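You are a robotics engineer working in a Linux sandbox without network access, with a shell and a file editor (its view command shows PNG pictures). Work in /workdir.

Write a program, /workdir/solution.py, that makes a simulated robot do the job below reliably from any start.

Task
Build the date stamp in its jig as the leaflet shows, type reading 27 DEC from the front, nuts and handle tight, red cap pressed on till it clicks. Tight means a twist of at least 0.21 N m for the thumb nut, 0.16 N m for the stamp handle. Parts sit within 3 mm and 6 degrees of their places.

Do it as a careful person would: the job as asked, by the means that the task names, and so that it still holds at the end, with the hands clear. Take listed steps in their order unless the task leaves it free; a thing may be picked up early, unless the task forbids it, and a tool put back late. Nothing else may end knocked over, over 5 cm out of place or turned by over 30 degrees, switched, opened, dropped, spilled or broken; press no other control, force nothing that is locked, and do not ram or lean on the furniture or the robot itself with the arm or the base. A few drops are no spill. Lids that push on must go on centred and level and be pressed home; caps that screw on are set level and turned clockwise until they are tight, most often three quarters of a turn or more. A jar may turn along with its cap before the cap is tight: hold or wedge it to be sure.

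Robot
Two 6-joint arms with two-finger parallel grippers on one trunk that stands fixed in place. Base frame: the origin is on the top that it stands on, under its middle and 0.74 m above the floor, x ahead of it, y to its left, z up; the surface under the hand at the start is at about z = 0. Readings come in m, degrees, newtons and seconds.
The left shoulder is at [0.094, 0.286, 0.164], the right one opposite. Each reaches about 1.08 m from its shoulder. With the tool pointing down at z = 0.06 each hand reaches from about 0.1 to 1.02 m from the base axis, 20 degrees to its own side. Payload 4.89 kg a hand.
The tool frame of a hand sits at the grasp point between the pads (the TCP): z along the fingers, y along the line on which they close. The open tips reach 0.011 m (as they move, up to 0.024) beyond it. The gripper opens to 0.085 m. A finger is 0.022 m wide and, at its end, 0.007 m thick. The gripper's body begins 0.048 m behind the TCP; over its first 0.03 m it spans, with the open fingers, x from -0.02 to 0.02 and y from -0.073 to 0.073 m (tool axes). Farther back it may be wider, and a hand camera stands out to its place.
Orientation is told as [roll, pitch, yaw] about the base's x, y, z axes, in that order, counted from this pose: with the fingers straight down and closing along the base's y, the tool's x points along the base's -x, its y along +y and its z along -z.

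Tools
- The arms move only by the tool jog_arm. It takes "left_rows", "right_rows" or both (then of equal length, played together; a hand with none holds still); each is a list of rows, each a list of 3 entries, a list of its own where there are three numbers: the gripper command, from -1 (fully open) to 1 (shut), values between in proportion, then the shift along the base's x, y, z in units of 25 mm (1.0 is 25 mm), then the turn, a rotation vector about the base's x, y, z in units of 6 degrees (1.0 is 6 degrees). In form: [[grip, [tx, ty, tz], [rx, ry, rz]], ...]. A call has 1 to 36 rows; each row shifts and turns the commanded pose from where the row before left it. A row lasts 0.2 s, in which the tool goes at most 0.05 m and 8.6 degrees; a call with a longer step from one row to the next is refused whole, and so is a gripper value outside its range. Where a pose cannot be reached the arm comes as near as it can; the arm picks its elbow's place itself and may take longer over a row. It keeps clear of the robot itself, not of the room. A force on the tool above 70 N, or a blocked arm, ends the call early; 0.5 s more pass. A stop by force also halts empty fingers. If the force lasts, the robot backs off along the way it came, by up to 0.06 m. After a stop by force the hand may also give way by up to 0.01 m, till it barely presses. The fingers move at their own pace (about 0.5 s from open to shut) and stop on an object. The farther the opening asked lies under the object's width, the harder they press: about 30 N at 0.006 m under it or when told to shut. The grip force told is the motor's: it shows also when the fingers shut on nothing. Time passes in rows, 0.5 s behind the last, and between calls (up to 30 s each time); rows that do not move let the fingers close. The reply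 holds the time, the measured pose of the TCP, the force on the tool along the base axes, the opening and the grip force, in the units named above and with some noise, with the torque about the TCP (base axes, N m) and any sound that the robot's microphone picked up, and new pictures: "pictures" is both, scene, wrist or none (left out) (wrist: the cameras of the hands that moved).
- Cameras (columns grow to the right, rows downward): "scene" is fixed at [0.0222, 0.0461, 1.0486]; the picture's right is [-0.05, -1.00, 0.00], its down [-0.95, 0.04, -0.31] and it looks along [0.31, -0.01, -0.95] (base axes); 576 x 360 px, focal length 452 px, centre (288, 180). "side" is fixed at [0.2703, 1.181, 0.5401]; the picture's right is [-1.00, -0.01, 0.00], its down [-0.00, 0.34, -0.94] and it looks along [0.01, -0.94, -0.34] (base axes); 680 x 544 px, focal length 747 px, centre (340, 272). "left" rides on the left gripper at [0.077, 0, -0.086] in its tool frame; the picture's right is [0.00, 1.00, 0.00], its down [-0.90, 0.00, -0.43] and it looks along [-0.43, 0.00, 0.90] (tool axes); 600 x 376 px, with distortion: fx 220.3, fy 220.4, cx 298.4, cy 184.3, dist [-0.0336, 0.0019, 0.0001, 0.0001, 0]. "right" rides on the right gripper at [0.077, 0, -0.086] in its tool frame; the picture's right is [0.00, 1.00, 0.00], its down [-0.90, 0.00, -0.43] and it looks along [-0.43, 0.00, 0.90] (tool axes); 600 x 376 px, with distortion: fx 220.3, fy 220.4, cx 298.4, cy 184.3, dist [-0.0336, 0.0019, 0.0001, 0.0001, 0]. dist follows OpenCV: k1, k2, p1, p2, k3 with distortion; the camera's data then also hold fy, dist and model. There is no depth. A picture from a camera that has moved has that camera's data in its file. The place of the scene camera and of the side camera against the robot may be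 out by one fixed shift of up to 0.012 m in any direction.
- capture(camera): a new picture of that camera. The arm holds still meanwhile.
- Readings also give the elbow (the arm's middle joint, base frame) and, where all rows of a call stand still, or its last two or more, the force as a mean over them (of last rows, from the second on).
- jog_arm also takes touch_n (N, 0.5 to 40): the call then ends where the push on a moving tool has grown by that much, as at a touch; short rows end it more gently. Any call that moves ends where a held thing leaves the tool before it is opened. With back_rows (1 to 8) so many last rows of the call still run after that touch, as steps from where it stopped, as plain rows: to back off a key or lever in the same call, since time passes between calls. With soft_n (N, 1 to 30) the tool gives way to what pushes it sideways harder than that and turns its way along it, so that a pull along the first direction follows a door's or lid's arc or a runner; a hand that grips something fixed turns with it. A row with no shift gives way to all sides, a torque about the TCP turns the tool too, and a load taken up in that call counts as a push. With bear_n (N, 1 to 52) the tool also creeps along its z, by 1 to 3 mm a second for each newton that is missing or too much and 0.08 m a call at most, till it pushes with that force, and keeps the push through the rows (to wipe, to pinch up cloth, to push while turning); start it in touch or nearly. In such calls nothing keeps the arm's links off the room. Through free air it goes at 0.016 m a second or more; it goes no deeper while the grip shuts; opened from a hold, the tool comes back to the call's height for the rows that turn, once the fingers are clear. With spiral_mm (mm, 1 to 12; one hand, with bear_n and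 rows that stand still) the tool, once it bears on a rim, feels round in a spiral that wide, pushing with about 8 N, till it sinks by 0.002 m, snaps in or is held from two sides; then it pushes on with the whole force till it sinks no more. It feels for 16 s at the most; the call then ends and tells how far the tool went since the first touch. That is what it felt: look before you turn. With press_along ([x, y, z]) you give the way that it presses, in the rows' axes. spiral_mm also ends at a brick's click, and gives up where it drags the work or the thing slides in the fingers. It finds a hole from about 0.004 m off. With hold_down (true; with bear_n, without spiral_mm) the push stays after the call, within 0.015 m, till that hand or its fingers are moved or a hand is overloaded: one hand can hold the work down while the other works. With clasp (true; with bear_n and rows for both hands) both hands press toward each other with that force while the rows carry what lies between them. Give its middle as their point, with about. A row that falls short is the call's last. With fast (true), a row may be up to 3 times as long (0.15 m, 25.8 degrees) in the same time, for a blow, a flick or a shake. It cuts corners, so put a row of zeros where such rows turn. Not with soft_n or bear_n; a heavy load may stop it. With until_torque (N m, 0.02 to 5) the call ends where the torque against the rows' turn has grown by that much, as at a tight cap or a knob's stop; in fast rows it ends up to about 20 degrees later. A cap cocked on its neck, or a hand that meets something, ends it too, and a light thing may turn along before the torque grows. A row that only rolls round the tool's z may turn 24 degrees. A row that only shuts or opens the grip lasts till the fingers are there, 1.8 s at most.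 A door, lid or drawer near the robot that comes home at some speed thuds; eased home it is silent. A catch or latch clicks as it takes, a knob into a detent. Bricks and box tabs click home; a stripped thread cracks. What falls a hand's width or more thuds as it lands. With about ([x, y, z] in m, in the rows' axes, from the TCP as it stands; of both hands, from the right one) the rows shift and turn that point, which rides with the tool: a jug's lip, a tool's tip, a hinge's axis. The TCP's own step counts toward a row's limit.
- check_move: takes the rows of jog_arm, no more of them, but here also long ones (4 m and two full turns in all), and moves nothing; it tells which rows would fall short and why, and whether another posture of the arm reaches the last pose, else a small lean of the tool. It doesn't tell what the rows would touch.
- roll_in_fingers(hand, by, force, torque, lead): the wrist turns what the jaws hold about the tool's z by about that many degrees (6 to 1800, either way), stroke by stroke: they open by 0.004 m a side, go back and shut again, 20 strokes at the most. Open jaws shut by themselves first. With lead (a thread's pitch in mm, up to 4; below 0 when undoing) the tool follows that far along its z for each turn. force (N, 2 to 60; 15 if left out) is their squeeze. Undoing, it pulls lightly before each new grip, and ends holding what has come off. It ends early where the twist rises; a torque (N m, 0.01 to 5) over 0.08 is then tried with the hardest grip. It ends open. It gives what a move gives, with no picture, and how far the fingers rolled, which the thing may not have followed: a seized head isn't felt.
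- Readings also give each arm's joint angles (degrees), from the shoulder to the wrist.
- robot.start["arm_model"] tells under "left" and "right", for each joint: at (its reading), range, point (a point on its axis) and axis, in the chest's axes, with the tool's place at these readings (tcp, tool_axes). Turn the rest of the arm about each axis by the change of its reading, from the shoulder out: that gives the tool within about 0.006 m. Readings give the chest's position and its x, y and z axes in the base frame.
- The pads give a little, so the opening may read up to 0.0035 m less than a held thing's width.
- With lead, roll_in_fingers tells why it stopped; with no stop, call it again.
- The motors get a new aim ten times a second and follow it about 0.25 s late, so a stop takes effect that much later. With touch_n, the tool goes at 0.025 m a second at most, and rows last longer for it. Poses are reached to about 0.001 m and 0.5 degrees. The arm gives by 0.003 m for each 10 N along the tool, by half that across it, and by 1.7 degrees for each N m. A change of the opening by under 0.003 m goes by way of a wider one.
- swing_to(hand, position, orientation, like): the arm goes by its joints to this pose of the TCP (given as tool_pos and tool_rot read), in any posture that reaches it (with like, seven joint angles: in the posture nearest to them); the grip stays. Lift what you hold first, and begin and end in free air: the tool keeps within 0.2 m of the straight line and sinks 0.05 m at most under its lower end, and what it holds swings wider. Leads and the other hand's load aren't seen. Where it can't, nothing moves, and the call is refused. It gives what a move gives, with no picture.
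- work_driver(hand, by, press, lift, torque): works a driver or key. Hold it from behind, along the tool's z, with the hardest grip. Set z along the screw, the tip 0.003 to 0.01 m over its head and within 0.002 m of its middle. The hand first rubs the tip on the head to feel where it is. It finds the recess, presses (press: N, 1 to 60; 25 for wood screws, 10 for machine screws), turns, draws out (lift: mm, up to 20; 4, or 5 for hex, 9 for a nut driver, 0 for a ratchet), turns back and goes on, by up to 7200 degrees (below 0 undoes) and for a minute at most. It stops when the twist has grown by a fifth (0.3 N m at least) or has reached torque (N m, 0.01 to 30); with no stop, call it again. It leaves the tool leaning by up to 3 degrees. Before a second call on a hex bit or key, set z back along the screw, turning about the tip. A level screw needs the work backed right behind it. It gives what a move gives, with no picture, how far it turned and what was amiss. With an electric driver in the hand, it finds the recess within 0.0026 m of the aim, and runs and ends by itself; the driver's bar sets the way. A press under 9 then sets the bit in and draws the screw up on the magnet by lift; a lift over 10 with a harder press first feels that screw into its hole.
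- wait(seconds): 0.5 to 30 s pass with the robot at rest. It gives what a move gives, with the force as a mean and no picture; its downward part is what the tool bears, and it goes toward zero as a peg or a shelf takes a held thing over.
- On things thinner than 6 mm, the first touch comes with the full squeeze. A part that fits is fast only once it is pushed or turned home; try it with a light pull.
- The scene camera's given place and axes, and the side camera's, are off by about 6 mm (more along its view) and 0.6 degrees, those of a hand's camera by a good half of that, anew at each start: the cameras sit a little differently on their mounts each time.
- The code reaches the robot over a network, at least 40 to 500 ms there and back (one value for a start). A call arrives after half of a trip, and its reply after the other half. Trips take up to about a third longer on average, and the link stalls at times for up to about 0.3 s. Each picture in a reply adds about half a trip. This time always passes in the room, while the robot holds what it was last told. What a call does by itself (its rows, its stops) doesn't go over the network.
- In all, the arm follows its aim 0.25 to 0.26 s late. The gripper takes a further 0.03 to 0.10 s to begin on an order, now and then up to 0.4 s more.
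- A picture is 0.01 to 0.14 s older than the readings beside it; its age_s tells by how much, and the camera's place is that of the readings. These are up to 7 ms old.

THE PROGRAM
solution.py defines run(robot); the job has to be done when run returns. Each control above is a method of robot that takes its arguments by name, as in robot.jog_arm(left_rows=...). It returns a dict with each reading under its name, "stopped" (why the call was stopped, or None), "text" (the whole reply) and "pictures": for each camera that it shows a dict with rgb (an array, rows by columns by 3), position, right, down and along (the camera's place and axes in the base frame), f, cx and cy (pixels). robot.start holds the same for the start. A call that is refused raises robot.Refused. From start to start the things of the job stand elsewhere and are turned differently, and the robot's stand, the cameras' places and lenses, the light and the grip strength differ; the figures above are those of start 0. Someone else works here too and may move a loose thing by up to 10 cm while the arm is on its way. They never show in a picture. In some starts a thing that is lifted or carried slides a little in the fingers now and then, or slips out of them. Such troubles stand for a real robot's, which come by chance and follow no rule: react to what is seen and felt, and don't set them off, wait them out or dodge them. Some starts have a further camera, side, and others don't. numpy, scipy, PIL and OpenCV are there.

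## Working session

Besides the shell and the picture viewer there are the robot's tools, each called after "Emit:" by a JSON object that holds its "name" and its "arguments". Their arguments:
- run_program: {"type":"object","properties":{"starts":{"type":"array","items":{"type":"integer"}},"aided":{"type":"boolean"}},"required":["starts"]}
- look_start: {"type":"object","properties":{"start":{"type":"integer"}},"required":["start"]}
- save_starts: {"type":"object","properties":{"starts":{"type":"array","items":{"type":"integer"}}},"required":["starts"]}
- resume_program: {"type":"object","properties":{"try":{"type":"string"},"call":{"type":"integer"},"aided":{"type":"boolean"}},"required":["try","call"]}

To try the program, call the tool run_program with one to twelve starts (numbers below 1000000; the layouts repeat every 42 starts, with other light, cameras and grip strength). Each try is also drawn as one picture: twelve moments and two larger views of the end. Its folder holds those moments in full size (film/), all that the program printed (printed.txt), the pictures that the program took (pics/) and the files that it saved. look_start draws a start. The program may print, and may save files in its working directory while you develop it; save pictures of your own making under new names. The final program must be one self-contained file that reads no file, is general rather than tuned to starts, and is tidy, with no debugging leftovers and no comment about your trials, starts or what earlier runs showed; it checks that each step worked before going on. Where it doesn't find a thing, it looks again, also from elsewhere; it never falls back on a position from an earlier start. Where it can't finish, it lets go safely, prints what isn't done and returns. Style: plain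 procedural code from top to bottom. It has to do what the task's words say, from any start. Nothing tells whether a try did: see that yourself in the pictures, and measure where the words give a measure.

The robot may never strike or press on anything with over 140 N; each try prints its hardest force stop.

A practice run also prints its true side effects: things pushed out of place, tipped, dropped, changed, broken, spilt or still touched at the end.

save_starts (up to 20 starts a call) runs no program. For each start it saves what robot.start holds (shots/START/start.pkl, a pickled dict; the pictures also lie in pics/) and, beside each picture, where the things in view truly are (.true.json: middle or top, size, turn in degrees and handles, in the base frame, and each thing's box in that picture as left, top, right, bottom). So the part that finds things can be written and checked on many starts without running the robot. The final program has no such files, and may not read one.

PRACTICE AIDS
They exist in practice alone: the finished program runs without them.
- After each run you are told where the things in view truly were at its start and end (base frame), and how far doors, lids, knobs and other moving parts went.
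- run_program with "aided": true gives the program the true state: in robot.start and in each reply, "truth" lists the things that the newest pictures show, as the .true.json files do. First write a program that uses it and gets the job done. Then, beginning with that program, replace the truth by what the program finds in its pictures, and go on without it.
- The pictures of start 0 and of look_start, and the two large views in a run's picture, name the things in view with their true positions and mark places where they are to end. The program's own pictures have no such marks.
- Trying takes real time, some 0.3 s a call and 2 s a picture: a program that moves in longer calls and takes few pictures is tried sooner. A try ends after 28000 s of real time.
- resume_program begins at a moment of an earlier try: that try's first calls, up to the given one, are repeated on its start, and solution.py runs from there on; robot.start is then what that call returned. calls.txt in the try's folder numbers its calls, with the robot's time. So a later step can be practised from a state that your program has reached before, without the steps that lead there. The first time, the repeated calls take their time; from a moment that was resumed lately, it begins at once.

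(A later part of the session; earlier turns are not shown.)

```bash
cd /workdir && cat src/p10_geom.py src/p20_things.py src/p30_arms.py
```

```text
from functools import lru_cache
from itertools import islice, product

import cv2
import numpy as np
from scipy import ndimage
from scipy.linalg import block_diag
from scipy.spatial import cKDTree
from scipy.spatial.transform import Rotation

# ---------------------------------------------------------------------------
# Poses. Lengths are in mm, angles in degrees, poses are 4 x 4 matrices.
# ---------------------------------------------------------------------------

UP = np.array([0.0, 0.0, 1.0])


def unit(v):
    v = np.asarray(v, float)
    return v / (np.linalg.norm(v, axis=-1, keepdims=True) + 1e-12)


def pose(place=(0, 0, 0), turn=(0, 0, 0)):
    """The pose at a place, turned by a rotation vector."""
    T = np.eye(4)
    T[:3, :3] = cv2.Rodrigues(np.radians(np.asarray(turn, float)))[0]
    T[:3, 3] = place
    return T


def pose_from_axes(place, y, z):
    """The pose with the given z axis and its y axis as near to y as can be."""
    z = unit(z)
    x = unit(np.cross(y, z))
    T = np.eye(4)
    T[:3] = np.column_stack([x, np.cross(z, x), z, place])
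    return T


def inverse(T):
    return np.linalg.inv(T)


def carry(T, points):
    return np.asarray(points, float) @ T[:3, :3].T + T[:3, 3]


def shifted(T, by):
    return pose(by) @ T


def turn_between(A, B):
    """The rotation vector, in base axes, that takes A to B."""
    return Rotation.from_matrix(B[:3, :3] @ A[:3, :3].T).as_rotvec(degrees=True)


def angle(a, b):
    return np.degrees(np.arccos(np.clip(unit(a) @ unit(b), -1, 1)))


def heading(degrees):
    return np.array([np.cos(np.radians(degrees)), np.sin(np.radians(degrees)), 0.0])


# ---------------------------------------------------------------------------
# Shapes: convex pieces, and the edges by which a camera sees them.
# ---------------------------------------------------------------------------

def ring(radius, z, sides=36, x=0.0, y=0.0):
    a = (np.arange(sides) + 0.5) * 2 * np.pi / sides
    return np.column_stack([x + radius * np.cos(a), y + radius * np.sin(a), np.full(sides, z)])


def oblong(wide, deep, z, x=0.0, y=0.0):
    return np.array([[x + i * wide / 2, y + j * deep / 2, z] for i, j in ((1, 1), (-1, 1), (-1, -1), (1, -1))])


def piece(lower, upper):
    """The convex piece between two rings of corners, with its edges: ends, the two faces, and whether smooth."""
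    lower_next, upper_next = np.roll(lower, -1, 0), np.roll(upper, -1, 0)
    sides = unit(np.cross(lower_next - lower, upper - lower))
    normals = np.vstack([sides, UP, -UP])
    edges = [edge for i, side in enumerate(sides) for edge in (
        (lower[i], upper[i], side, sides[i - 1], False), (lower[i], lower_next[i], side, -UP, False),
        (upper[i], upper_next[i], side, UP, False))]
    return {"corners": np.vstack([lower, upper]), "normals": normals, "edges": edges,
            "offsets": np.sum(normals * np.vstack([lower, upper[0], lower[0]]), 1)}


def box(wide, deep, z0, z1, x=0.0, y=0.0):
    return piece(oblong(wide, deep, z0, x, y), oblong(wide, deep, z1, x, y))


def lathe(profile, creases=(), sides=36, x=0.0, y=0.0):
    """The pieces of a round body with the given radii and heights. Its edges show only on its outline,
    but for the rims named as creases."""
    rings = [ring(radius, z, sides, x, y) for radius, z in profile]
    faces = [unit(np.cross(np.roll(a, -1, 0) - a, b - a)) for a, b in zip(rings, rings[1:])]
    faces = [np.tile(-UP, (sides, 1))] + faces + [np.tile(UP, (sides, 1))]
    edges = [(r[i - 1], r[i], faces[k][i - 1], faces[k + 1][i - 1], k not in creases)
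             for k, r in enumerate(rings) for i in range(sides)]
    pieces = []
    for a, b, face in zip(rings, rings[1:], faces[1:]):
        if b[0, 2] > a[0, 2]:
            edges += [(a[i], b[i], face[i], face[i - 1], True) for i in range(sides)]
            pieces.append(dict(piece(a, b), edges=[]))
    pieces[0]["edges"] = edges
    return pieces


def opening(corners, normal=UP):
    """The edges of a hole in a flat face."""
    return [(a, b, normal, normal, False) for a, b in zip(corners, np.roll(corners, -1, 0))]


def shape(pieces, holes=(), spacing=1.5):
    """Pieces, with points spread along all their edges."""
    rows = []
    for a, b, n1, n2, smooth in [e for p in pieces for e in p["edges"]] + [e for h in holes for e in h]:
        count = max(1, int(np.linalg.norm(b - a) / spacing))
        share = np.linalg.norm(b - a) / count / spacing
        rows += [[*(a + (b - a) * (k + 0.5) / count), *unit(b - a), *n1, *n2, smooth, share] for k in range(count)]
    rows = np.array(rows)
    corners = np.vstack([p["corners"] for p in pieces])
    middle = (corners.min(0) + corners.max(0)) / 2
    return {"pieces": pieces, "corners": corners, "middle": middle,
            "radius": np.linalg.norm(corners - middle, axis=1).max(),
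            "points": rows[:, :3], "along": rows[:, 3:6], "face1": rows[:, 6:9], "face2": rows[:, 9:12],
            "smooth": rows[:, 12] > 0, "share": rows[:, 13]}


def hidden(pieces, points, eye, skin_depth=0.15):
    """Which points have one of the pieces between them and the eye."""
    result = np.zeros(len(points), bool)
    for p in pieces:
        outside = points @ p["normals"].T - p["offsets"] + skin_depth
        closing = (points - eye) @ p["normals"].T
        reach = outside / np.where(np.abs(closing) < 1e-9, 1e-9, closing)
        enter = np.where(closing > -1e-9, reach, 0.0).max(1)
        leave = np.where(closing <= -1e-9, reach, 1.0).min(1)
        result |= enter < leave
    return result


def distance_to(form, T, points):
    """How far the points lie outside a shape at the pose T (below zero: inside)."""
    local = carry(inverse(T), points)
    if "cloud" in form:
        return form["cloud"].query(local)[0] - 5
    return np.min([(local @ p["normals"].T - p["offsets"]).max(1) for p in form["pieces"]], 0)


# ---------------------------------------------------------------------------
# The things of the job. Each has its origin under its middle, with z up; for
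# the stamp's parts x is the way that the type reads and y points to the back.
# ---------------------------------------------------------------------------

TYPE = {"2": -53.0, "7": -29.0, "D": 5.0, "E": 29.0, "C": 53.0}    # the pockets along the frame
POSTS = (-82.0, 82.0)
FRAME_TOP = 34.0

SHAPES = {
    "block": shape([box(14, 18, 0, 20.5), box(20, 24, 20, 40)], spacing=1.2),
    "plate": shape([box(190, 28, 0, 8)] + lathe([(4, 7), (4, 21)], sides=12),
                   [opening(ring(3.5, 8, 12, x=x)) for x in POSTS], spacing=2.5),
    "nut": shape(lathe([(7.3, 0), (7.3, 5.7), (13.8, 5.7), (13.8, 15)], creases=(0, 2, 3)),
                 [opening(ring(3.1, 15, 12)), opening(ring(3.1, 0, 12), -UP)]),
    "handle": shape(lathe([(10.6, 0), (10.6, 14.5), (9.3, 24), (10, 34), (16.8, 46.5), (16.8, 64.5), (16, 66),
                           (4.7, 66), (4.7, 72.6)], creases=(0, 1, 8), sides=28)),
    "cap": shape(lathe([(15.7, 0), (15.7, 11.7), (13.9, 14), (9, 15)], creases=(0,)),
                 [opening(ring(5.5, 0, 16), -UP)]),
    "jig": shape([box(240, 84, 0, 28)], spacing=4),
    "frame": shape([box(190, 44, 25, FRAME_TOP)] + [p for x in POSTS for p in lathe([(3, 33), (3, 76)], sides=12, x=x)],
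                   spacing=2.5),
    "case": shape([box(160, 110, 0, 26)], spacing=4),
    "board": shape([box(230, 120, 0, 8), box(8, 48, 7, 21, -55, 30), box(8, 48, 7, 21, 55, 30)]
                   + lathe([(3, 7), (3, 21)], sides=8, x=30, y=-30), spacing=4),
    "leaflet": shape([piece(oblong(420, 193, 0), oblong(420, 4, 265))], spacing=12),
}
PARTS = {"handle": 1, "cap": 1, "nut": 2, "plate": 1, "block": 8}    # how many there are of each
ROUND = ("nut", "handle", "cap")
CORES = {"block": (0, 0, 28), "plate": (0, 0, 10.5), "nut": (0, 0, 9.5), "handle": (0, 0, 53), "cap": (0, 0, 7.5)}    # their bulk


def thing(kind, T, form=None):
    return {"kind": kind, "pose": T, "shape": form or SHAPES[kind], "sign": None, "fitted": False}


def middle_of(item):
    return carry(item["pose"], item["shape"]["middle"])


def all_of(job, kind):
    return [item for item in job["things"] if item["kind"] == kind]


def others(job, *these):
    return [item for item in job["things"] if not any(item is one for one in these)]


def gaps(things, points, floor=0.0, limit=90.0):
    """How far each point is from the floor and from the nearest thing, up to a limit."""
    gap = np.minimum(points[:, 2] - floor, limit)
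    for item in things:
        near = np.linalg.norm(points - middle_of(item), axis=1) < item["shape"]["radius"] + limit
        if near.any():
            gap[near] = np.minimum(gap[near], distance_to(item["shape"], item["pose"], points[near]))
    return gap


# ---------------------------------------------------------------------------
# The arms: what they reach, what they would touch, and how they are moved.
# ---------------------------------------------------------------------------

SIDES = {"left": 1, "right": -1}
DOWN = np.diag([-1.0, 1.0, -1.0, 1.0])    # the tool with its fingers straight down
IDLE_WIDTH = 46.0
FREE_AIR = 12.0                           # the room kept round hand and load on the way


class Stuck(Exception):
    """The job cannot go on."""


class Lost(Exception):
    """A part is not where it was, or has left the fingers."""


def tool_at(place, yaw=0.0, pitch=0.0):
    return pose(place, UP * yaw) @ pose(turn=(0, pitch, 0)) @ DOWN


def parking(hand):
    return tool_at({"left": (380, 440, 330), "right": (390, -350, 350)}[hand])


def other_hand(hand):
    return "right" if hand == "left" else "left"


def tool(job, hand):
    """The measured pose of a hand's tool."""
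    turn = Rotation.from_euler("xyz", job["reading"][hand + "_tool_rot"], degrees=True)
    return pose(1000 * np.array(job["reading"][hand + "_tool_pos"]), turn.as_rotvec(degrees=True)) @ DOWN


def jaw_width(job, hand):
    return 1000 * job["reading"][hand + "_gripper_width"]


def tip_reach(width):
    """How far the finger tips stand beyond the tool's origin."""
    return np.sqrt(57 ** 2 - (width / 2 - 6.4) ** 2) - 32.9


def finger_boxes(width):
    """Boxes round pads, knuckles and palm in the tool frame, each as two opposite corners."""
    half, tip = width / 2, tip_reach(width)
    boxes = [((-20, -38, -100), (20, 38, -48))]
    for side in (-1, 1):
        boxes += [((-11, side * half, tip - 10), (11, side * (half + 8.5), tip)),
                  ((-11, side * half, tip - 42), (11, side * (half + 13), tip - 10)),
                  ((-15, side * half, tip - 56), (15, side * (half + 31), tip - 42)),
                  ((-19, side * 10, -92), (19, side * max(half + 31, 62), tip - 56))]
    return [np.sort(corners, 0) for corners in boxes]


def skin(low, high, step):
    """Points all over the faces of a box."""
    ticks = [np.linspace(a, b, int(np.ceil((b - a) / step)) + 1) for a, b in zip(low, high)]
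    points = np.stack(np.meshgrid(*ticks), -1).reshape(-1, 3)
    return points[((points == low) | (points == high)).any(1)]


@lru_cache
def hand_cloud(width):
    """Points all over the hand in the tool frame, and the extra room that each needs."""
    clouds = [(skin(low, high, 5.6), 0.0) if high[0] < 12 else (skin(low, high, 14), 4.0)
              for low, high in finger_boxes(width)]
    clouds += [(ring(38, z, 12), 8.0) for z in range(-100, -243, -20)]
    clouds += [(skin((-57, -20, -120), (-30, 20, -83), 20), 8.0), (skin((62, -20, -118), (100, 20, -75), 20), 8.0)]
    return np.vstack([points for points, _ in clouds]), np.concatenate([[extra] * len(p) for p, extra in clouds])


def wrist(job, hand, place, z):
    """The wrist's centre, the heading of the arm's plane and the last axis but one."""
    centre = place - 242 * z
    x, y, _ = centre - job["shoulder"][hand]
    pan = np.degrees(np.arctan2(y, x) + SIDES[hand] * np.arcsin(134 / max(np.hypot(x, y), 134)))
    return centre, pan, unit(np.cross(z, heading(pan + 90)))


def posture(job, hand, T):
    """Where the links are with the tool at T, how far the elbow is bent and the wrist is rolled."""
    shoulder = job["shoulder"][hand]
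    centre, pan, axis = wrist(job, hand, T[:3, 3], T[:3, 2])
    ahead, inward = heading(pan), heading(pan - 90 * SIDES[hand])
    bend_point = centre - 100 * axis
    forearm_end = bend_point - 134 * inward
    span = np.linalg.norm(forearm_end - shoulder)
    rise = np.arctan2(forearm_end[2] - shoulder[2], (forearm_end - shoulder) @ ahead)
    rise += np.arccos(np.clip((span ** 2 + 425 ** 2 - 392 ** 2) / (2 * 425 * span), -1, 1))
    elbow = shoulder + 425 * (np.cos(rise) * ahead + np.sin(rise) * UP)
    return {"pan": pan, "offset": np.hypot(*(centre - shoulder)[:2]),
            "bend": np.degrees(np.arccos(np.clip((span ** 2 - 425 ** 2 - 392 ** 2) / (2 * 425 * 392), -1, 1))),
            "roll": np.degrees(np.arctan2(np.cross(axis, T[:3, 0]) @ T[:3, 2], -axis @ T[:3, 0])),
            "chain": np.array([shoulder * (1, 1, 0), shoulder, shoulder + 138 * inward, elbow + 138 * inward,
                               elbow, forearm_end, bend_point, centre])}


def distance_to_link(points, a, b):
    share = np.clip((points - a) @ (b - a) / ((b - a) @ (b - a)), 0, 1)
    return np.linalg.norm(points - a - share[:, None] * (b - a), axis=1).min()


def along_links(chain, count=5):
    return np.linspace(chain[:-1], chain[1:], count).reshape(-1, 3)


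def in_reach(job, hand, T):
    """Whether the arm can hold the tool at T without meeting itself, the mast, the parked arm or a wall."""
    arm = posture(job, hand, T)
    chain = arm["chain"]
    if arm["offset"] < 145 or abs(arm["pan"]) > 160 or not 15 < arm["bend"] < 156 or abs(arm["roll"]) > 168:
        return False
    points = carry(T, hand_cloud(IDLE_WIDTH)[0][::5])
    if min(points[:, 1].min() - 20, chain[2:, 1].min() - 80) < job["table"]["right"]:
        return False
    if max(points[:, 0].max() + 20, chain[:, 0].max() + 75) > job["table"]["back"] or chain[:, 2].max() > 630:
        return False
    mast, parked = (np.zeros(3), 1000 * UP), job["parked"][other_hand(hand)]
    return (distance_to_link(chain[4:], *mast) > 115 and distance_to_link(points, *mast) > 80
            and parked.query(along_links(chain[4:]))[0].min() > 150 and parked.query(points[::2])[0].min() > 105
            and all(distance_to_link(points, chain[k], chain[k + 1]) > least
                    for k, least in ((0, 102), (1, 92), (2, 92), (4, 55))))


def room(job, hand, poses, width, things, load=None):
    """The least room round hand, arm and load at any of the poses; below zero where out of reach."""
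    if not all(in_reach(job, hand, T) for T in poses):
        return -np.inf
    cloud, extra = hand_cloud(round(width))
    if load is not None:
        cloud, extra = np.vstack([cloud, load]), np.concatenate([extra, np.zeros(len(load))])
    least = np.inf
    for T in poses:
        links = along_links(posture(job, hand, T)["chain"][4:])
        points = np.vstack([carry(T, cloud), links]) + 2 * UP
        least = min(least, (gaps(things, points) - np.concatenate([extra, np.full(len(links), 62)])).min())
    return least


def line(A, B, step=40.0):
    """Poses on the straight way from A to B."""
    shift, turn = B[:3, 3] - A[:3, 3], turn_between(A, B)
    count = int(max(1, np.ceil(np.linalg.norm(shift) / step), np.ceil(np.linalg.norm(turn) / 8)))
    return [pose(A[:3, 3] + shift * s, turn * s) @ shifted(A, -A[:3, 3]) for s in np.arange(1, count + 1) / count]


def sweep(job, hand, A, B):
    """Poses from A to B on which the wrist rolls evenly, and so keeps within its range."""
    rolls = [posture(job, hand, T)["roll"] for T in (A, B)]
    for count in range(len(line(A, B)), 90):
        poses = []
        for s in np.arange(1, count + 1) / count:
            place, z = (1 - s) * A[:3, 3] + s * B[:3, 3], unit((1 - s) * A[:3, 2] + s * B[:3, 2])
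            ahead = carry(pose(turn=-z * ((1 - s) * rolls[0] + s * rolls[1])), wrist(job, hand, place, z)[2])
            poses.append(pose_from_axes(place, np.cross(ahead, z), z))
        if all(np.linalg.norm(turn_between(P, Q)) < 8.4 for P, Q in zip([A] + poses, poses)):
            return poses
    return line(A, B)


def rows_for(job, hand, poses):
    grip = float(np.clip(1 - job["width"][hand] / 42.5, -1, 1))
    return [[grip, ((B[:3, 3] - A[:3, 3]) / 25).tolist(), (turn_between(A, B) / 6).tolist()]
            for A, B in zip([tool(job, hand)] + poses, poses)]


def follow_load(job, hand):
    """Keeps track of what a hand holds."""
    item = job["held"][hand]
    if item is not None:
        item["pose"] = tool(job, hand) @ item["in_hand"]
        if jaw_width(job, hand) < item["width"] - 6:
            job["held"][hand] = None
            raise Lost(f"the {item['kind']} slipped out of the fingers")


def move(job, hand, poses, **options):
    """Leads the tool through the poses. Tells whether it got to the last."""
    rows = rows_for(job, hand, poses)
    for first in range(0, len(rows), 36):
        job["reading"] = job["robot"].jog_arm(**{hand + "_rows": rows[first:first + 36]}, **options)
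        job["heard"] += str(job["reading"].get("heard"))
        follow_load(job, hand)
        if job["reading"]["stopped"] or "out of reach" in job["reading"]["text"]:
            return False
    return True


def move_to(job, hand, goal, step=20.0, **options):
    return move(job, hand, line(tool(job, hand), goal, step), **options)


def move_by(job, hand, shift, step=20.0, **options):
    return move_to(job, hand, shifted(tool(job, hand), shift), step, **options)


def set_jaws(job, hand, width):
    job["width"][hand] = width
    move(job, hand, [tool(job, hand)])


def backed(T, by):
    """The tool drawn back along its fingers."""
    return T @ pose((0, 0, -by))


def settle(job, hand, goal, within):
    """Comes at the goal from behind, again and again, till the tool lands on it."""
    for _ in range(7):
        here = tool(job, hand)
        miss = carry(inverse(goal), here[:3, 3])
        if np.hypot(*miss[:2]) < within and abs(miss[2]) < 2 and np.linalg.norm(turn_between(here, goal)) < within + 0.2:
            return
        move(job, hand, line(here, backed(goal, 6)) + [backed(goal, 3), goal])


def lifted(T, height):
    return shifted(T, UP * max(0.0, height - T[2, 3]))


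def detours(job, hand, start, goal):
    """Lists of corners that may lead to the goal, the plainest first."""
    if np.linalg.norm(goal[:2, 3] - start[:2, 3]) < 150:
        yield [goal]
    for height in (115, 150, 200, 260, 320):
        yield [lifted(start, height), lifted(goal, height), goal]
    chance = job["chance"]
    for _ in range(120):
        ends = []
        for T in (start, goal):
            outward = unit((T[:3, 3] - job["shoulder"][hand]) * (1, 1, 0)) + (0.5, 0, 0)
            ends.append(shifted(T, UP * chance.uniform(10, 160) + outward * chance.uniform(0, 70)))
        place = (ends[0][:3, 3] + ends[1][:3, 3]) / 2 + chance.uniform((0, -80, 0), (160, 80, 120))
        via = lifted(tool_at(place, chance.uniform(-90, 90)), 130)
        yield [ends[0], via, ends[1], goal] if chance.random() < 0.6 else [ends[0], ends[1], goal]


def allowed(job, hand, poses):
    """Asks the robot whether it can follow the poses."""
    some = poses[::-1][::-(-len(poses) // 36)][::-1]
    try:
        return "fall short" not in job["robot"].check_move(**{hand + "_rows": rows_for(job, hand, some)})["text"]
    except job["robot"].Refused:
        return False


def route_to(job, hand, goal, beyond=()):
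    """Poses that lead through free air to the goal, from where the arm can go on beyond; or None."""
    start, held = tool(job, hand), job["held"][hand]
    things = others(job, held)
    load = None if held is None else carry(held["in_hand"], held["shape"]["points"][::3])
    width = jaw_width(job, hand)
    at_start, at_goal = (room(job, hand, [T], width, things, load) for T in (start, goal))
    if at_goal < FREE_AIR / 2:
        return None
    leaving, refusals = np.clip(2, at_start - 5, at_start - 1), 0
    for corners in detours(job, hand, start, goal):
        route = []
        for A, B in zip([start] + corners, corners):
            if np.allclose(A, B):
                continue
            leg = sweep(job, hand, A, B)
            needed = min(FREE_AIR, at_goal - 1 if B is goal else np.inf, leaving if not route else np.inf)
            between = [P for Q, R in zip([A] + leg, leg) for P in line(Q, R, 20)]
            if room(job, hand, between, width, things, load) < needed:
                break
            route += leg + [B]
        else:
            if allowed(job, hand, route + [goal] + list(beyond)):
                return route or [goal]
            refusals += 1
            if refusals == 4:
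                break
    return None


def travel(job, hand, goal, beyond=()):
    """Takes a hand to the goal, with the other one out of its way. Tells whether it got there."""
    for idle in SIDES:
        if idle != hand and np.linalg.norm(tool(job, idle)[:3, 3] - parking(idle)[:3, 3]) > 15:
            park(job, idle)
    route = route_to(job, hand, goal, beyond)
    return route is not None and move(job, hand, route)


def park(job, hand):
    for _ in range(3):
        route = route_to(job, hand, parking(hand))
        if route is not None and move(job, hand, route):
            return
        move_by(job, hand, 30 * UP)
    raise Stuck(f"the {hand} arm finds no way back")


def clear_the_view(job):
    """Draws both hands back and up from where they start, and on to their parking places."""
    drawn_back = {hand: shifted(lifted(tool(job, hand), 305), (-35, 0, 5)) for hand in SIDES}
    for goals, width in ((drawn_back, 85.0), ({hand: parking(hand) for hand in SIDES}, IDLE_WIDTH)):
        job["width"] = dict.fromkeys(SIDES, width)
        ways = {hand: line(tool(job, hand), goals[hand]) for hand in SIDES}
        count = max(len(way) for way in ways.values())
        job["reading"] = job["robot"].jog_arm(**{
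            hand + "_rows": rows_for(job, hand, way + way[-1:] * (count - len(way))) for hand, way in ways.items()})


def new_job(robot):
    job = {"robot": robot, "reading": robot.start, "things": [], "held": dict.fromkeys(SIDES),
           "table": {"left": np.inf, "right": -np.inf, "back": np.inf},
           "mount": {hand: np.eye(4) for hand in SIDES}, "grey": {}, "barred": [], "heard": "",
           "chance": np.random.default_rng(0)}
    job["shoulder"] = {hand: 1000 * np.add(robot.start["chest position"], robot.start["arm_model"][hand]["point"][0])
                       for hand in SIDES}
    chains = {hand: np.vstack([posture(job, hand, parking(hand))["chain"], parking(hand)[:3, 3]]) for hand in SIDES}
    job["parked"] = {hand: cKDTree(along_links(chain, 12)) for hand, chain in chains.items()}
    return job
```

```bash
cd /workdir && cat src/p40_views.py src/p50_fit.py src/p55_signs.py src/p57_lie.py
```

```text
# ---------------------------------------------------------------------------
# Pictures from the hands' cameras.
# ---------------------------------------------------------------------------

def view_of(job, hand, picture):
    """A picture with its camera's data, and the mask of what the fingers leave free."""
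    view = {"hand": hand, "rgb": picture["rgb"], "mount": job["mount"],
            "told": pose_from_axes(1000 * np.array(picture["position"]), picture["down"], picture["along"]),
            "focal": np.array([picture["f"], picture["fy"]]), "centre": np.array([picture["cx"], picture["cy"]]),
            "warp": picture["dist"][:2], "tool": tool(job, hand), "width": jaw_width(job, hand)}
    return dict(view, free=free_of(view, finger_boxes(view["width"])))


def free_of(view, boxes):
    """The mask of what some boxes of the hand leave free."""
    covered = np.zeros(view["rgb"].shape[:2], np.uint8)
    for low, high in boxes:
        points = carry(view["tool"], skin(low, high, 12))
        ahead = carry(inverse(camera(view)), points)
        spots = project(view, points[np.linalg.norm(ahead[:, :2], axis=1) < 2.4 * ahead[:, 2]])
        cv2.fillConvexPoly(covered, cv2.convexHull(np.round(spots).astype(np.int32)), 1)
    covered[[0, -1]] = covered[:, [0, -1]] = 1
    return cv2.dilate(covered, np.ones((7, 7), np.uint8)) == 0


def take_view(job, hand):
    view = view_of(job, hand, job["robot"].capture(camera=hand)["pictures"][hand])
    return balance(job, view) if job["grey"] else view


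def camera(view):
    return view["told"] @ view["mount"][view["hand"]]


def project(view, points):
    """Where points fall in a picture; those far off to the side or behind fall outside it."""
    C = camera(view)
    local = (np.asarray(points) - C[:3, 3]) @ C[:3, :3]
    rays = local[..., :2] / np.maximum(local[..., 2:], 1e-3)
    square = np.minimum((rays ** 2).sum(-1, keepdims=True), 4.0)
    return np.clip(rays * (1 + view["warp"][0] * square + view["warp"][1] * square ** 2), -9, 9) * view["focal"] \
        + view["centre"]


def sample(image, spots):
    """The picture's values at any array of spots; zero outside."""
    flat = np.asarray(spots, np.float32).reshape(-1, 2)
    padded = np.zeros((-(-len(flat) // 512) * 512 or 512, 2), np.float32)
    padded[:len(flat)] = flat
    values = cv2.remap(image, padded.reshape(-1, 512, 2), None, cv2.INTER_LINEAR)
    return values.reshape(len(padded), -1)[:len(flat)].reshape(np.shape(spots)[:-1] + image.shape[2:])


def in_view(view, spots):
    return sample(view["free"].view(np.uint8), spots) > 0


# Colours as log(red / green) and log(green / blue) against the table's, and how far each may stray.
COLOURS = {"table": (0.0, 0.0, 0.03, 0.03), "steel": (0.035, -0.04, 0.026, 0.032), "paper": (0.068, 0.03, 0.036, 0.036),
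           "cream": (0.12, 0.16, 0.075, 0.085), "wood": (0.31, 0.36, 0.08, 0.12), "brass": (0.31, 1.0, 0.15, 0.42),
           "brown": (0.425, 0.34, 0.085, 0.16), "red": (1.1, 0.1, 0.45, 0.25), "blue": (-0.27, -0.28, 0.13, 0.11),
           "green": (-0.6, 0.27, 0.28, 0.16)}
COLOUR_OF = {"block": "cream", "plate": "steel", "nut": "brass", "handle": "brown", "cap": "red", "jig": "blue",
             "frame": "steel", "case": "wood", "board": "wood", "leaflet": "paper"}


def tints(rgb):
    logs = np.log(rgb + 2.0)
    return logs[..., :2] - logs[..., 1:]


def commonest_colour(pixels, near):
    """The colour of those pixels whose tint gathers round the given one."""
    for spread in (0.06, 0.03):
        alike = pixels[np.abs(tints(pixels) - tints(near)).max(1) < spread]
        if len(alike) > len(pixels) / 10:
            near = np.median(alike, 0)
    return near


def table_pixels(view):
    """What a view shows of the table right in front of the robot."""
    ground = np.stack(np.meshgrid(np.arange(100, 450, 10), np.arange(-480, 481, 10), [0]), -1).reshape(-1, 3)
    spots = project(view, ground)
    return sample(cv2.GaussianBlur(view["rgb"].astype(np.float32), (0, 0), 1), spots[in_view(view, spots)])


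def find_grey(job, views):
    """The table's colour as each camera shows it."""
    for hand in SIDES:
        pixels = np.vstack([table_pixels(view) for view in views if view["hand"] == hand])
        job["grey"][hand] = commonest_colour(pixels, np.median(pixels, 0))


def balance(job, view):
    """Adds the picture's colours as they compare with the table's."""
    soft = cv2.GaussianBlur(view["rgb"].astype(np.float32), (0, 0), 0.7)
    grey = commonest_colour(table_pixels(view), job["grey"][view["hand"]])
    view["tint"] = tints(soft) - tints(grey)
    red, green, blue = np.moveaxis(soft * (100 / job["grey"][view["hand"]]), 2, 0)
    view["tone"] = np.dstack([(red + green + blue) / 3, 1.5 * (red - green), 1.5 * (green - blue)])
    return view


def likeness(tint, colour):
    """From 0 to 1, how well tints agree with a colour."""
    a, b, stray_a, stray_b = COLOURS[colour]
    return 1 / (1 + (((tint[..., 0] - a) / stray_a) ** 2 + ((tint[..., 1] - b) / stray_b) ** 2) ** 2)


def table_grid(job, z, step):
    """Points over the table at the height z: rows along x, columns along y."""
    table = job["table"]
    x = np.arange(40, min(table["back"], 900), step)
    y = np.arange(max(table["right"], -900), min(table["left"], 900), step)
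    return np.stack(np.meshgrid(x, y, [z], indexing="ij"), -1)[:, :, 0].astype(np.float32)


def votes(views, points, colours, blur=1.0):
    """For each colour, the share of the views that show it at the points."""
    sums, count = np.zeros(points.shape[:-1] + (len(colours),), np.float32), np.full(points.shape[:-1], 0.3)
    for view in views:
        spots = project(view, points)
        seen = in_view(view, spots)
        count += seen
        for k, colour in enumerate(colours):
            sums[..., k] += seen * sample(cv2.GaussianBlur(likeness(view["tint"], colour), (0, 0), blur), spots)
    return np.moveaxis(sums / count[..., None], -1, 0)


# ---------------------------------------------------------------------------
# Fitting a shape's edges to pictures.
# ---------------------------------------------------------------------------

def in_the_way(view, things, place, radius):
    """Those things that may hide something of that radius at a place."""
    eye = camera(view)[:3, 3]
    return [item for item in things if item["shape"]["pieces"]
            and distance_to_link(middle_of(item)[None], eye, place) < item["shape"]["radius"] + radius]


def seen_edges(view, form, T, screens):
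    """A shape's edge points that a view shows: their places, their spots in the picture, the way across
    each edge there (outward, on the outline), their lengths in pixels, and which are on the outline."""
    eye = camera(view)[:3, 3]
    local_eye = carry(inverse(T), eye)
    rays = unit(local_eye - form["points"])
    facing1, facing2 = (rays * form["face1"]).sum(1), (rays * form["face2"]).sum(1)
    outline = np.minimum(facing1, facing2) < 0.08
    index = np.flatnonzero((np.maximum(facing1, facing2) > 0.08) & (outline | ~form["smooth"]))
    index = index[~hidden(form["pieces"], form["points"][index], local_eye)]
    for item in screens:
        into = inverse(item["pose"])
        points = carry(into @ T, form["points"][index])
        index = index[~hidden(item["shape"]["pieces"], points, carry(into, eye), 1.2)]
    offsets = np.stack([0 * form["along"], form["along"] / 2, (form["face1"] + form["face2"]) / 2])[:, index]
    places = carry(T, form["points"][index] + offsets)
    spots, further, outer = project(view, places)
    across = unit(further - spots)[:, ::-1] * (1, -1)
    across *= np.where((across * (outer - spots)).sum(1, keepdims=True) < 0, -1, 1)
    keep = in_view(view, spots)
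    length = 2 * np.linalg.norm(further - spots, axis=1) * form["share"][index]
    return places[0][keep], spots[keep], across[keep], length[keep], outline[index][keep]


def tone_and_colour(view, colour):
    """The picture's tones, and its likeness to a colour. The brown handle has a brass foot."""
    if view.get("colour") != colour:
        alike = [likeness(view["tint"], one) for one in ((colour, "brass") if colour == "brown" else (colour,))]
        view["colour"], view["layers"] = colour, np.dstack([view["tone"], np.max(alike, 0)])
    return view["layers"]


def support(view, colour, spots, across, outline, span):
    """From 0 to about 1, how well the picture bears out an edge at each spot."""
    outer, inner = (sample(tone_and_colour(view, colour), spots + side * span * across) for side in (1, -1))
    contrast = np.sqrt(((outer[..., :3] - inner[..., :3]) ** 2).sum(-1))
    contrast /= contrast + 12
    return np.where(outline, 0.7 * contrast + 0.45 * inner[..., 3] - 0.2 * outer[..., 3], 1.3 * contrast - 0.25)


def judge(views, item, things):
    """The evidence for a thing at its pose, the mean support that its edges find, and their length."""
    total = length = 0.0
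    for view in views:
        screens = in_the_way(view, things, middle_of(item), item["shape"]["radius"])
        _, spots, across, lengths, outline = seen_edges(view, item["shape"], item["pose"], screens)
        if outline.any():
            lengths = lengths * (outline | (cKDTree(spots[outline]).query(spots)[0] > 2.5))
        total += lengths @ support(view, COLOUR_OF[item["kind"]], spots, across, outline, 1.3)
        length += lengths.sum()
    return {"evidence": total - 0.4 * length, "support": total / (length + 5), "length": length}


def edge_misses(view, item, things, reach):
    """Looks across each seen edge for the real one. Gives the edge's places, how far off the real one is
    (pixels), how that changes as the place moves, and how sure it is."""
    screens = in_the_way(view, things, middle_of(item), item["shape"]["radius"])
    places, spots, across, lengths, outline = seen_edges(view, item["shape"], item["pose"], screens)
    steps = np.arange(-reach - 1, reach + 1.01, 0.25)
    profile = sample(tone_and_colour(view, COLOUR_OF[item["kind"]]), spots[:, None] + across[:, None] * steps[:, None])
    change = profile[:, 6:] - profile[:, :-6]
    strength, steps = np.linalg.norm(change[..., :3], axis=2), steps[3:-3]
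    peak = (strength[:, 1:-1] >= strength[:, :-2]) & (strength[:, 1:-1] > strength[:, 2:])
    coloured_within = (profile[:, :-6, 3] + 0.6) * np.where(change[..., 3] > 0.25, 0.5, 1)
    merit = peak * np.sqrt(strength[:, 1:-1]) * np.exp(-(steps[1:-1] / reach) ** 2)
    merit *= np.where(outline[:, None], coloured_within[:, 1:-1], 1)
    best, row = merit.argmax(1) + 1, np.arange(len(spots))
    before, at, after = (strength[row, best + k] for k in (-1, 0, 1))
    misses = steps[best] + 0.25 * np.clip((before - after) / (2 * (before - 2 * at + after) - 1e-6), -1, 1)
    slopes = ((project(view, places + 0.1 * np.eye(3)[:, None]) - spots) * across).sum(2).T / 0.1
    weights = np.clip((at - 3) / 15, 0, 1) * (merit.max(1) > 0) * np.sqrt(lengths)
    return places, misses, slopes, weights


def levers(places, slopes, centre):
    """How the misses change with a shift (mm) and a turn (degrees) about a centre."""
    return np.hstack([slopes, np.radians(np.cross(places - centre, slopes))])


def robust_step(J, misses, weights, reach, stiffness, pull):
    """The least-squares step that heeds stray edges little; springs of some stiffness pull toward a guess."""
    step = np.zeros(J.shape[1])
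    for _ in range(6):
        w = weights / (1 + ((misses - J @ step) / (0.3 * reach)) ** 2)
        step = np.linalg.solve(J.T @ (J * w[:, None]) + stiffness, J.T @ (w * misses) + stiffness @ pull)
    return step


def nudged(T, step, centre):
    return pose(centre + step[:3], step[3:]) @ shifted(T, -centre)


LOOSE = np.diag([0.01, 0.01, 0.01, 0.004, 0.004, 0.004])
LEVEL = np.diag([0.01, 0.01, 0.01, 1e6, 1e6, 0.004])
STANDING = np.diag([0.01, 0.01, 1e6, 1e6, 1e6, 0.004])
FIRM = np.diag([8.0, 8.0, 1e6, 1e6, 1e6, 8.0])


def refine(views, item, things, stiffness=LOOSE, reaches=(4, 3, 2, 1.5, 1.5)):
    """The thing, moved to where its edges meet those in the pictures."""
    guess, item = item, dict(item)
    for reach in reaches:
        found = [edge_misses(view, item, things, reach) for view in views]
        places, misses, slopes, weights = (np.concatenate(column) for column in zip(*found))
        centre = middle_of(item)
        pull = np.concatenate([middle_of(guess) - centre, turn_between(item["pose"], guess["pose"])])
        step = robust_step(levers(places, slopes, centre), misses, weights, reach, stiffness, pull)
        item["pose"] = nudged(item["pose"], step, centre)
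    return dict(item, **judge(views, item, things))


def scan(views, kind, things, place, turns, spans, count=2):
    """The most promising poses for a part with its core near a place, turned in one of the given ways."""
    form = SHAPES[kind]
    shifts = np.stack(np.meshgrid(*[np.linspace(-s, s, 2 * int(np.ceil(s / 2.6)) + 1) for s in spans]), -1).reshape(-1, 3)
    looks = [(view, project(view, place + shifts) - project(view, place),
              in_the_way(view, things, place, 1.3 * form["radius"]),
              np.clip(1.6 * view["focal"][0] / np.linalg.norm(camera(view)[:3, 3] - place), 1.3, 2.5)) for view in views]
    found = []
    for turn in turns:
        T = shifted(turn, place - carry(turn, CORES[kind]))
        sunk = np.maximum(0, -2 - shifts[:, 2] - carry(T, form["corners"])[:, 2].min())
        evidence = -10 * len(views) * sunk
        for view, slides, screens, span in looks:
            _, spots, across, lengths, outline = (a[::2] for a in seen_edges(view, form, T, screens))
            evidence += (support(view, COLOUR_OF[kind], spots + slides[:, None], across, outline, span) - 0.4) @ lengths
        found.append((evidence.max(), shifted(T, shifts[evidence.argmax()])))
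    return [thing(kind, T) for _, T in sorted(found, key=lambda pair: -pair[0])[:count]]


def calibrate(job, views):
    """Finds how the cameras sit on the hands, together with the places of what stands still on the table."""
    standing = [item for item in job["things"] if item["kind"] in ("jig", "frame", "case", "board")]
    hands = list(SIDES)
    mount_spring = np.diag([0.06, 0.06, 0.06, 6.0, 6.0, 6.0])
    stiffness = block_diag(*[mount_spring] * len(hands), *[STANDING] * len(standing))
    for reach in (7, 5, 4, 3, 2, 1.5, 1.5):
        rows, all_misses, all_weights = [], [], []
        for view in views:
            C, first = camera(view), 6 * hands.index(view["hand"])
            for k, item in enumerate(standing, len(hands)):
                places, misses, slopes, weights = edge_misses(view, item, others(job, item), reach)
                J = np.zeros((len(misses), len(stiffness)))
                J[:, 6 * k:6 * k + 6] = levers(places, slopes, middle_of(item))
                J[:, first:first + 6] = -levers(places, slopes, C[:3, 3]) @ block_diag(C[:3, :3], C[:3, :3])
                rows.append(J)
                all_misses.append(misses)
                all_weights.append(weights)
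        pull = np.zeros((len(stiffness) // 6, 6))
        pull[:len(hands)] = [[*-job["mount"][hand][:3, 3], *turn_between(job["mount"][hand], np.eye(4))] for hand in hands]
        steps = robust_step(np.vstack(rows), np.concatenate(all_misses), np.concatenate(all_weights), reach,
                            stiffness, pull.ravel()).reshape(-1, 6)
        for hand, step in zip(hands, steps):
            job["mount"][hand] = job["mount"][hand] @ pose(step[:3], step[3:])
        for item, step in zip(standing, steps[len(hands):]):
            item["pose"] = nudged(item["pose"], step, middle_of(item))
    return np.median(np.abs(np.concatenate(all_misses)))


# ---------------------------------------------------------------------------
# Reading the sign on a type block.
# ---------------------------------------------------------------------------

# The signs as strokes of a pen, in mm from the middle of the block's top.
SIGNS = {
    "1": [[(-4.3, 4.3), (0.1, 6.8), (0.1, -6.5)], [(-4.5, -6.6), (4.6, -6.6)]],
    "2": [[(-4, 4), (-2.6, 6.1), (0, 6.8), (2.6, 6), (3.6, 3.6), (2.4, 1), (-2, -3), (-4, -6.5), (4.4, -6.5)]],
    "5": [[(3.8, 6.5), (-3.2, 6.5), (-3.8, 0.6), (0.6, 1.6), (3.2, 0.4), (4.2, -2.4), (3.2, -5.4), (0, -6.7),
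           (-2.8, -6), (-4.2, -4.4)]],
    "7": [[(-4.3, 6.4), (4.2, 6.4), (1.2, 1.4), (-0.6, -2.6), (-1.4, -6.6)]],
    "C": [[(5.4, 3.8), (3.4, 6), (0, 6.7), (-3.2, 5.8), (-5.4, 3), (-5.8, 0), (-5.4, -3), (-3.2, -5.8), (0, -6.7),
           (3.4, -6), (5.6, -3.6)]],
    "D": [[(-5.2, -6.5), (-5.2, 6.5), (0.6, 6.5), (3.8, 5), (5.6, 2), (5.6, -2), (3.8, -5), (0.6, -6.5), (-5.2, -6.5)]],
    "E": [[(5.4, 6.5), (-4.8, 6.5), (-4.8, -6.5), (5.6, -6.5)], [(-4.8, 0.1), (4.6, 0.1)]],
    "N": [[(-5.2, -6.6), (-5.2, 6.6), (5.2, -6.6), (5.2, 6.6)]],
}
# The faces that bear the sign: the sign's middle, its right and its up, and its size.
SIGN_FACES = [((0, 0, 40), (1, 0, 0), (0, 1, 0), 1.0), ((0, -12, 29.9), (1, 0, 0), (0, 0, 1), 0.97),
              ((0, 12, 29.5), (-1, 0, 0), (0, 0, 1), 0.57)]


@lru_cache
def drawn_sign(sign, size, blur):
    """The sign, dark on light, on 16 x 17 mm at two pixels a mm."""
    canvas = np.full((240, 240), 255, np.uint8)
    strokes = [np.round(119.5 + 10 * size * np.array(stroke) * (1, -1)).astype(np.int32) for stroke in SIGNS[sign]]
    cv2.polylines(canvas, strokes, False, 0, int(24 * size))
    soft = cv2.GaussianBlur(canvas.astype(np.float32), (0, 0), 10 * blur)
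    return cv2.resize(soft, (48, 48), interpolation=cv2.INTER_AREA)[7:41, 8:40]


def sign_matches(views, T, things):
    """How well each sign matches what the pictures show on a block at the pose T."""
    across, up = np.meshgrid(np.arange(-8.75, 8.8, 0.5), np.arange(9.25, -9.3, -0.5))
    matches, total = np.zeros(len(SIGNS)), 0.0
    for view in views:
        eye = camera(view)[:3, 3]
        for middle, right, top, size in SIGN_FACES:
            points = carry(T, middle + across[..., None] * right + up[..., None] * top)
            corners, centre = points[::9, ::7].reshape(-1, 3), carry(T, middle)
            facing = unit(eye - centre) @ T[:3, :3] @ np.cross(right, top)
            if facing < 0.25 or not in_view(view, project(view, corners)).all():
                continue
            if any(hidden(item["shape"]["pieces"], carry(inverse(item["pose"]), corners),
                          carry(inverse(item["pose"]), eye), 1.2).mean() > 0.15
                   for item in in_the_way(view, things, centre, 12)):
                continue
            grain = np.linalg.norm(eye - centre) / view["focal"][0] / np.sqrt(facing)
            face = sample(view["tone"], project(view, points))[..., 0].copy()
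            weight = (size / grain) ** 2
            total += weight
            matches += [weight * cv2.matchTemplate(face, drawn_sign(sign, size, round(4 * grain) / 5 + 0.1),
                                                   cv2.TM_CCOEFF_NORMED).max() for sign in SIGNS]
    return matches / (total + 0.1)


def read_sign(views, item, things):
    """The block with its sign, and with its front toward its -y if the sign is clear.
    For a block that stands, the clearness of the sign counts as evidence."""
    poses = [item["pose"] @ pose(turn=UP * spin) for spin in (0, 90, 180, 270)]
    matches = np.array([sign_matches(views, T, things) for T in poses])
    way, which = np.unravel_index(matches.argmax(), matches.shape)
    if matches.max() < 0.7:
        way = 0
    item = dict(item, pose=poses[way])
    if way % 2:
        item = refine(views, item, things, LEVEL, (3, 2, 1.5))
    bonus = 0.3 * (matches.max() - 0.8) if item["pose"][2, 2] > 0.7 else 0.0
    return dict(item, sign=list(SIGNS)[which], match=matches.max(), matches=dict(zip(SIGNS, matches.max(0))),
                support=item["support"] + bonus, evidence=item["evidence"] + bonus * item["length"])


# ---------------------------------------------------------------------------
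# How a part lies.
# ---------------------------------------------------------------------------

def tipped(tilts, spins=(0,)):
    """Turns that spin a thing about its own axis and tip it over by each tilt, toward so many headings."""
    return [pose(turn=UP * yaw) @ pose(turn=(tilt, 0, 0)) @ pose(turn=UP * spin)
            for tilt, count in tilts for yaw in np.arange(count) * 360 / count for spin in spins]


# The ways in which each part may lie, the likelier ones first.
WAYS_TO_LIE = {
    "block": [tipped([(0, 1)], range(0, 180, 12)),
              tipped([(90, 24)], (0, 90)) + tipped([(180, 1)], range(0, 180, 15)),
              tipped([(25, 6), (50, 10), (70, 12), (115, 12), (150, 6)], (0, 45, 90, 135))],
    "nut": [tipped([(0, 1), (20, 6), (48, 10), (180, 1)]), tipped([(70, 12), (92, 12), (125, 10), (160, 6)])],
    "cap": [tipped([(0, 1), (22, 6), (50, 10), (180, 1)]), tipped([(90, 16), (130, 10), (158, 6)])],
    "handle": [tipped([(0, 1), (12, 8)]), tipped([(30, 12), (55, 20), (82, 30), (98, 30), (125, 20), (180, 1)])],
}
GOOD_SUPPORT = {"block": 0.62, "plate": 0.55, "nut": 0.62, "handle": 0.52, "cap": 0.62}
LEAST_SUPPORT = 0.46


def above_flat_ground(item, things):
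    """How high a part is over its ground; None where the ground is uneven and might prop it up."""
    corners = carry(item["pose"], item["shape"]["corners"])
    rim = corners + 2 * unit((corners - middle_of(item)) * (1, 1, 0))
    rim[:, 2] = corners[:, 2].min() + 6
    heights = gaps(things, rim) - 6
    return heights.mean() if np.ptp(heights) < 1.5 and abs(heights.mean()) < 4.5 else None


def aligned(T, axis, onto, centre):
    """The pose, turned about a centre by the least that brings an axis onto another."""
    return nudged(T, np.concatenate([np.zeros(3), unit(np.cross(axis, onto)) * angle(axis, onto)]), centre)


def levelled(views, item, things):
    """The part set square to the table, if it must be so or if the pictures allow it as well as its tilt."""
    axes = item["pose"][:3, :3].T if item["kind"] == "block" else item["pose"][:3, 2:3].T
    axis = max(np.vstack([axes, -axes]), key=lambda a: a[2])
    if angle(axis, UP) > (60 if item["kind"] in ("block", "cap") else 30):
        return item
    if item["kind"] == "plate" and abs(item["pose"][2, 0]) > np.sin(np.radians(3)):
        return item
    level = refine(views, dict(item, pose=aligned(item["pose"], axis, UP, middle_of(item))), things, LEVEL, (4, 3, 2, 1.5))
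    height = above_flat_ground(level, things)
    if height is not None:
        return refine(views, dict(level, pose=shifted(level["pose"], -height * UP)), things, STANDING, (2, 1.5))
    return level if level["evidence"] > 0.9 * item["evidence"] else item


def fitted(views, guess, things):
    """The part as the pictures show it, starting from a guess. A fit that floats or is sunk counts for less."""
    item = levelled(views, refine(views, guess, things), things)
    points = carry(item["pose"], item["shape"]["points"])
    in_pocket = item["kind"] == "block" and item["pose"][2, 2] > 0.7
    sunk = -gaps([other for other in things if other["shape"]["pieces"] and not in_pocket], points).min()
    doubt = 0.08 * sum([gaps(things, points).min() > 3, sunk > 3.5, sunk > 7])
    item.update(support=item["support"] - doubt, evidence=item["evidence"] - doubt * item["length"])
    return read_sign(views, item, things) if item["kind"] == "block" else item


def locate(views, kind, things, places, ways, spans):
    """The best fit for a part near some places. Less likely ones are tried while the fit is not good enough."""
    fits = []
    for turns in ways:
        for place in places:
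            fits += [fitted(views, guess, things) for guess in scan(views, kind, things, place, turns, spans)]
            best = max(fits, key=lambda item: item["evidence"])
            if best["support"] > GOOD_SUPPORT[kind]:
                return best
            if best["support"] < LEAST_SUPPORT - 0.05:
                break
    return best
```

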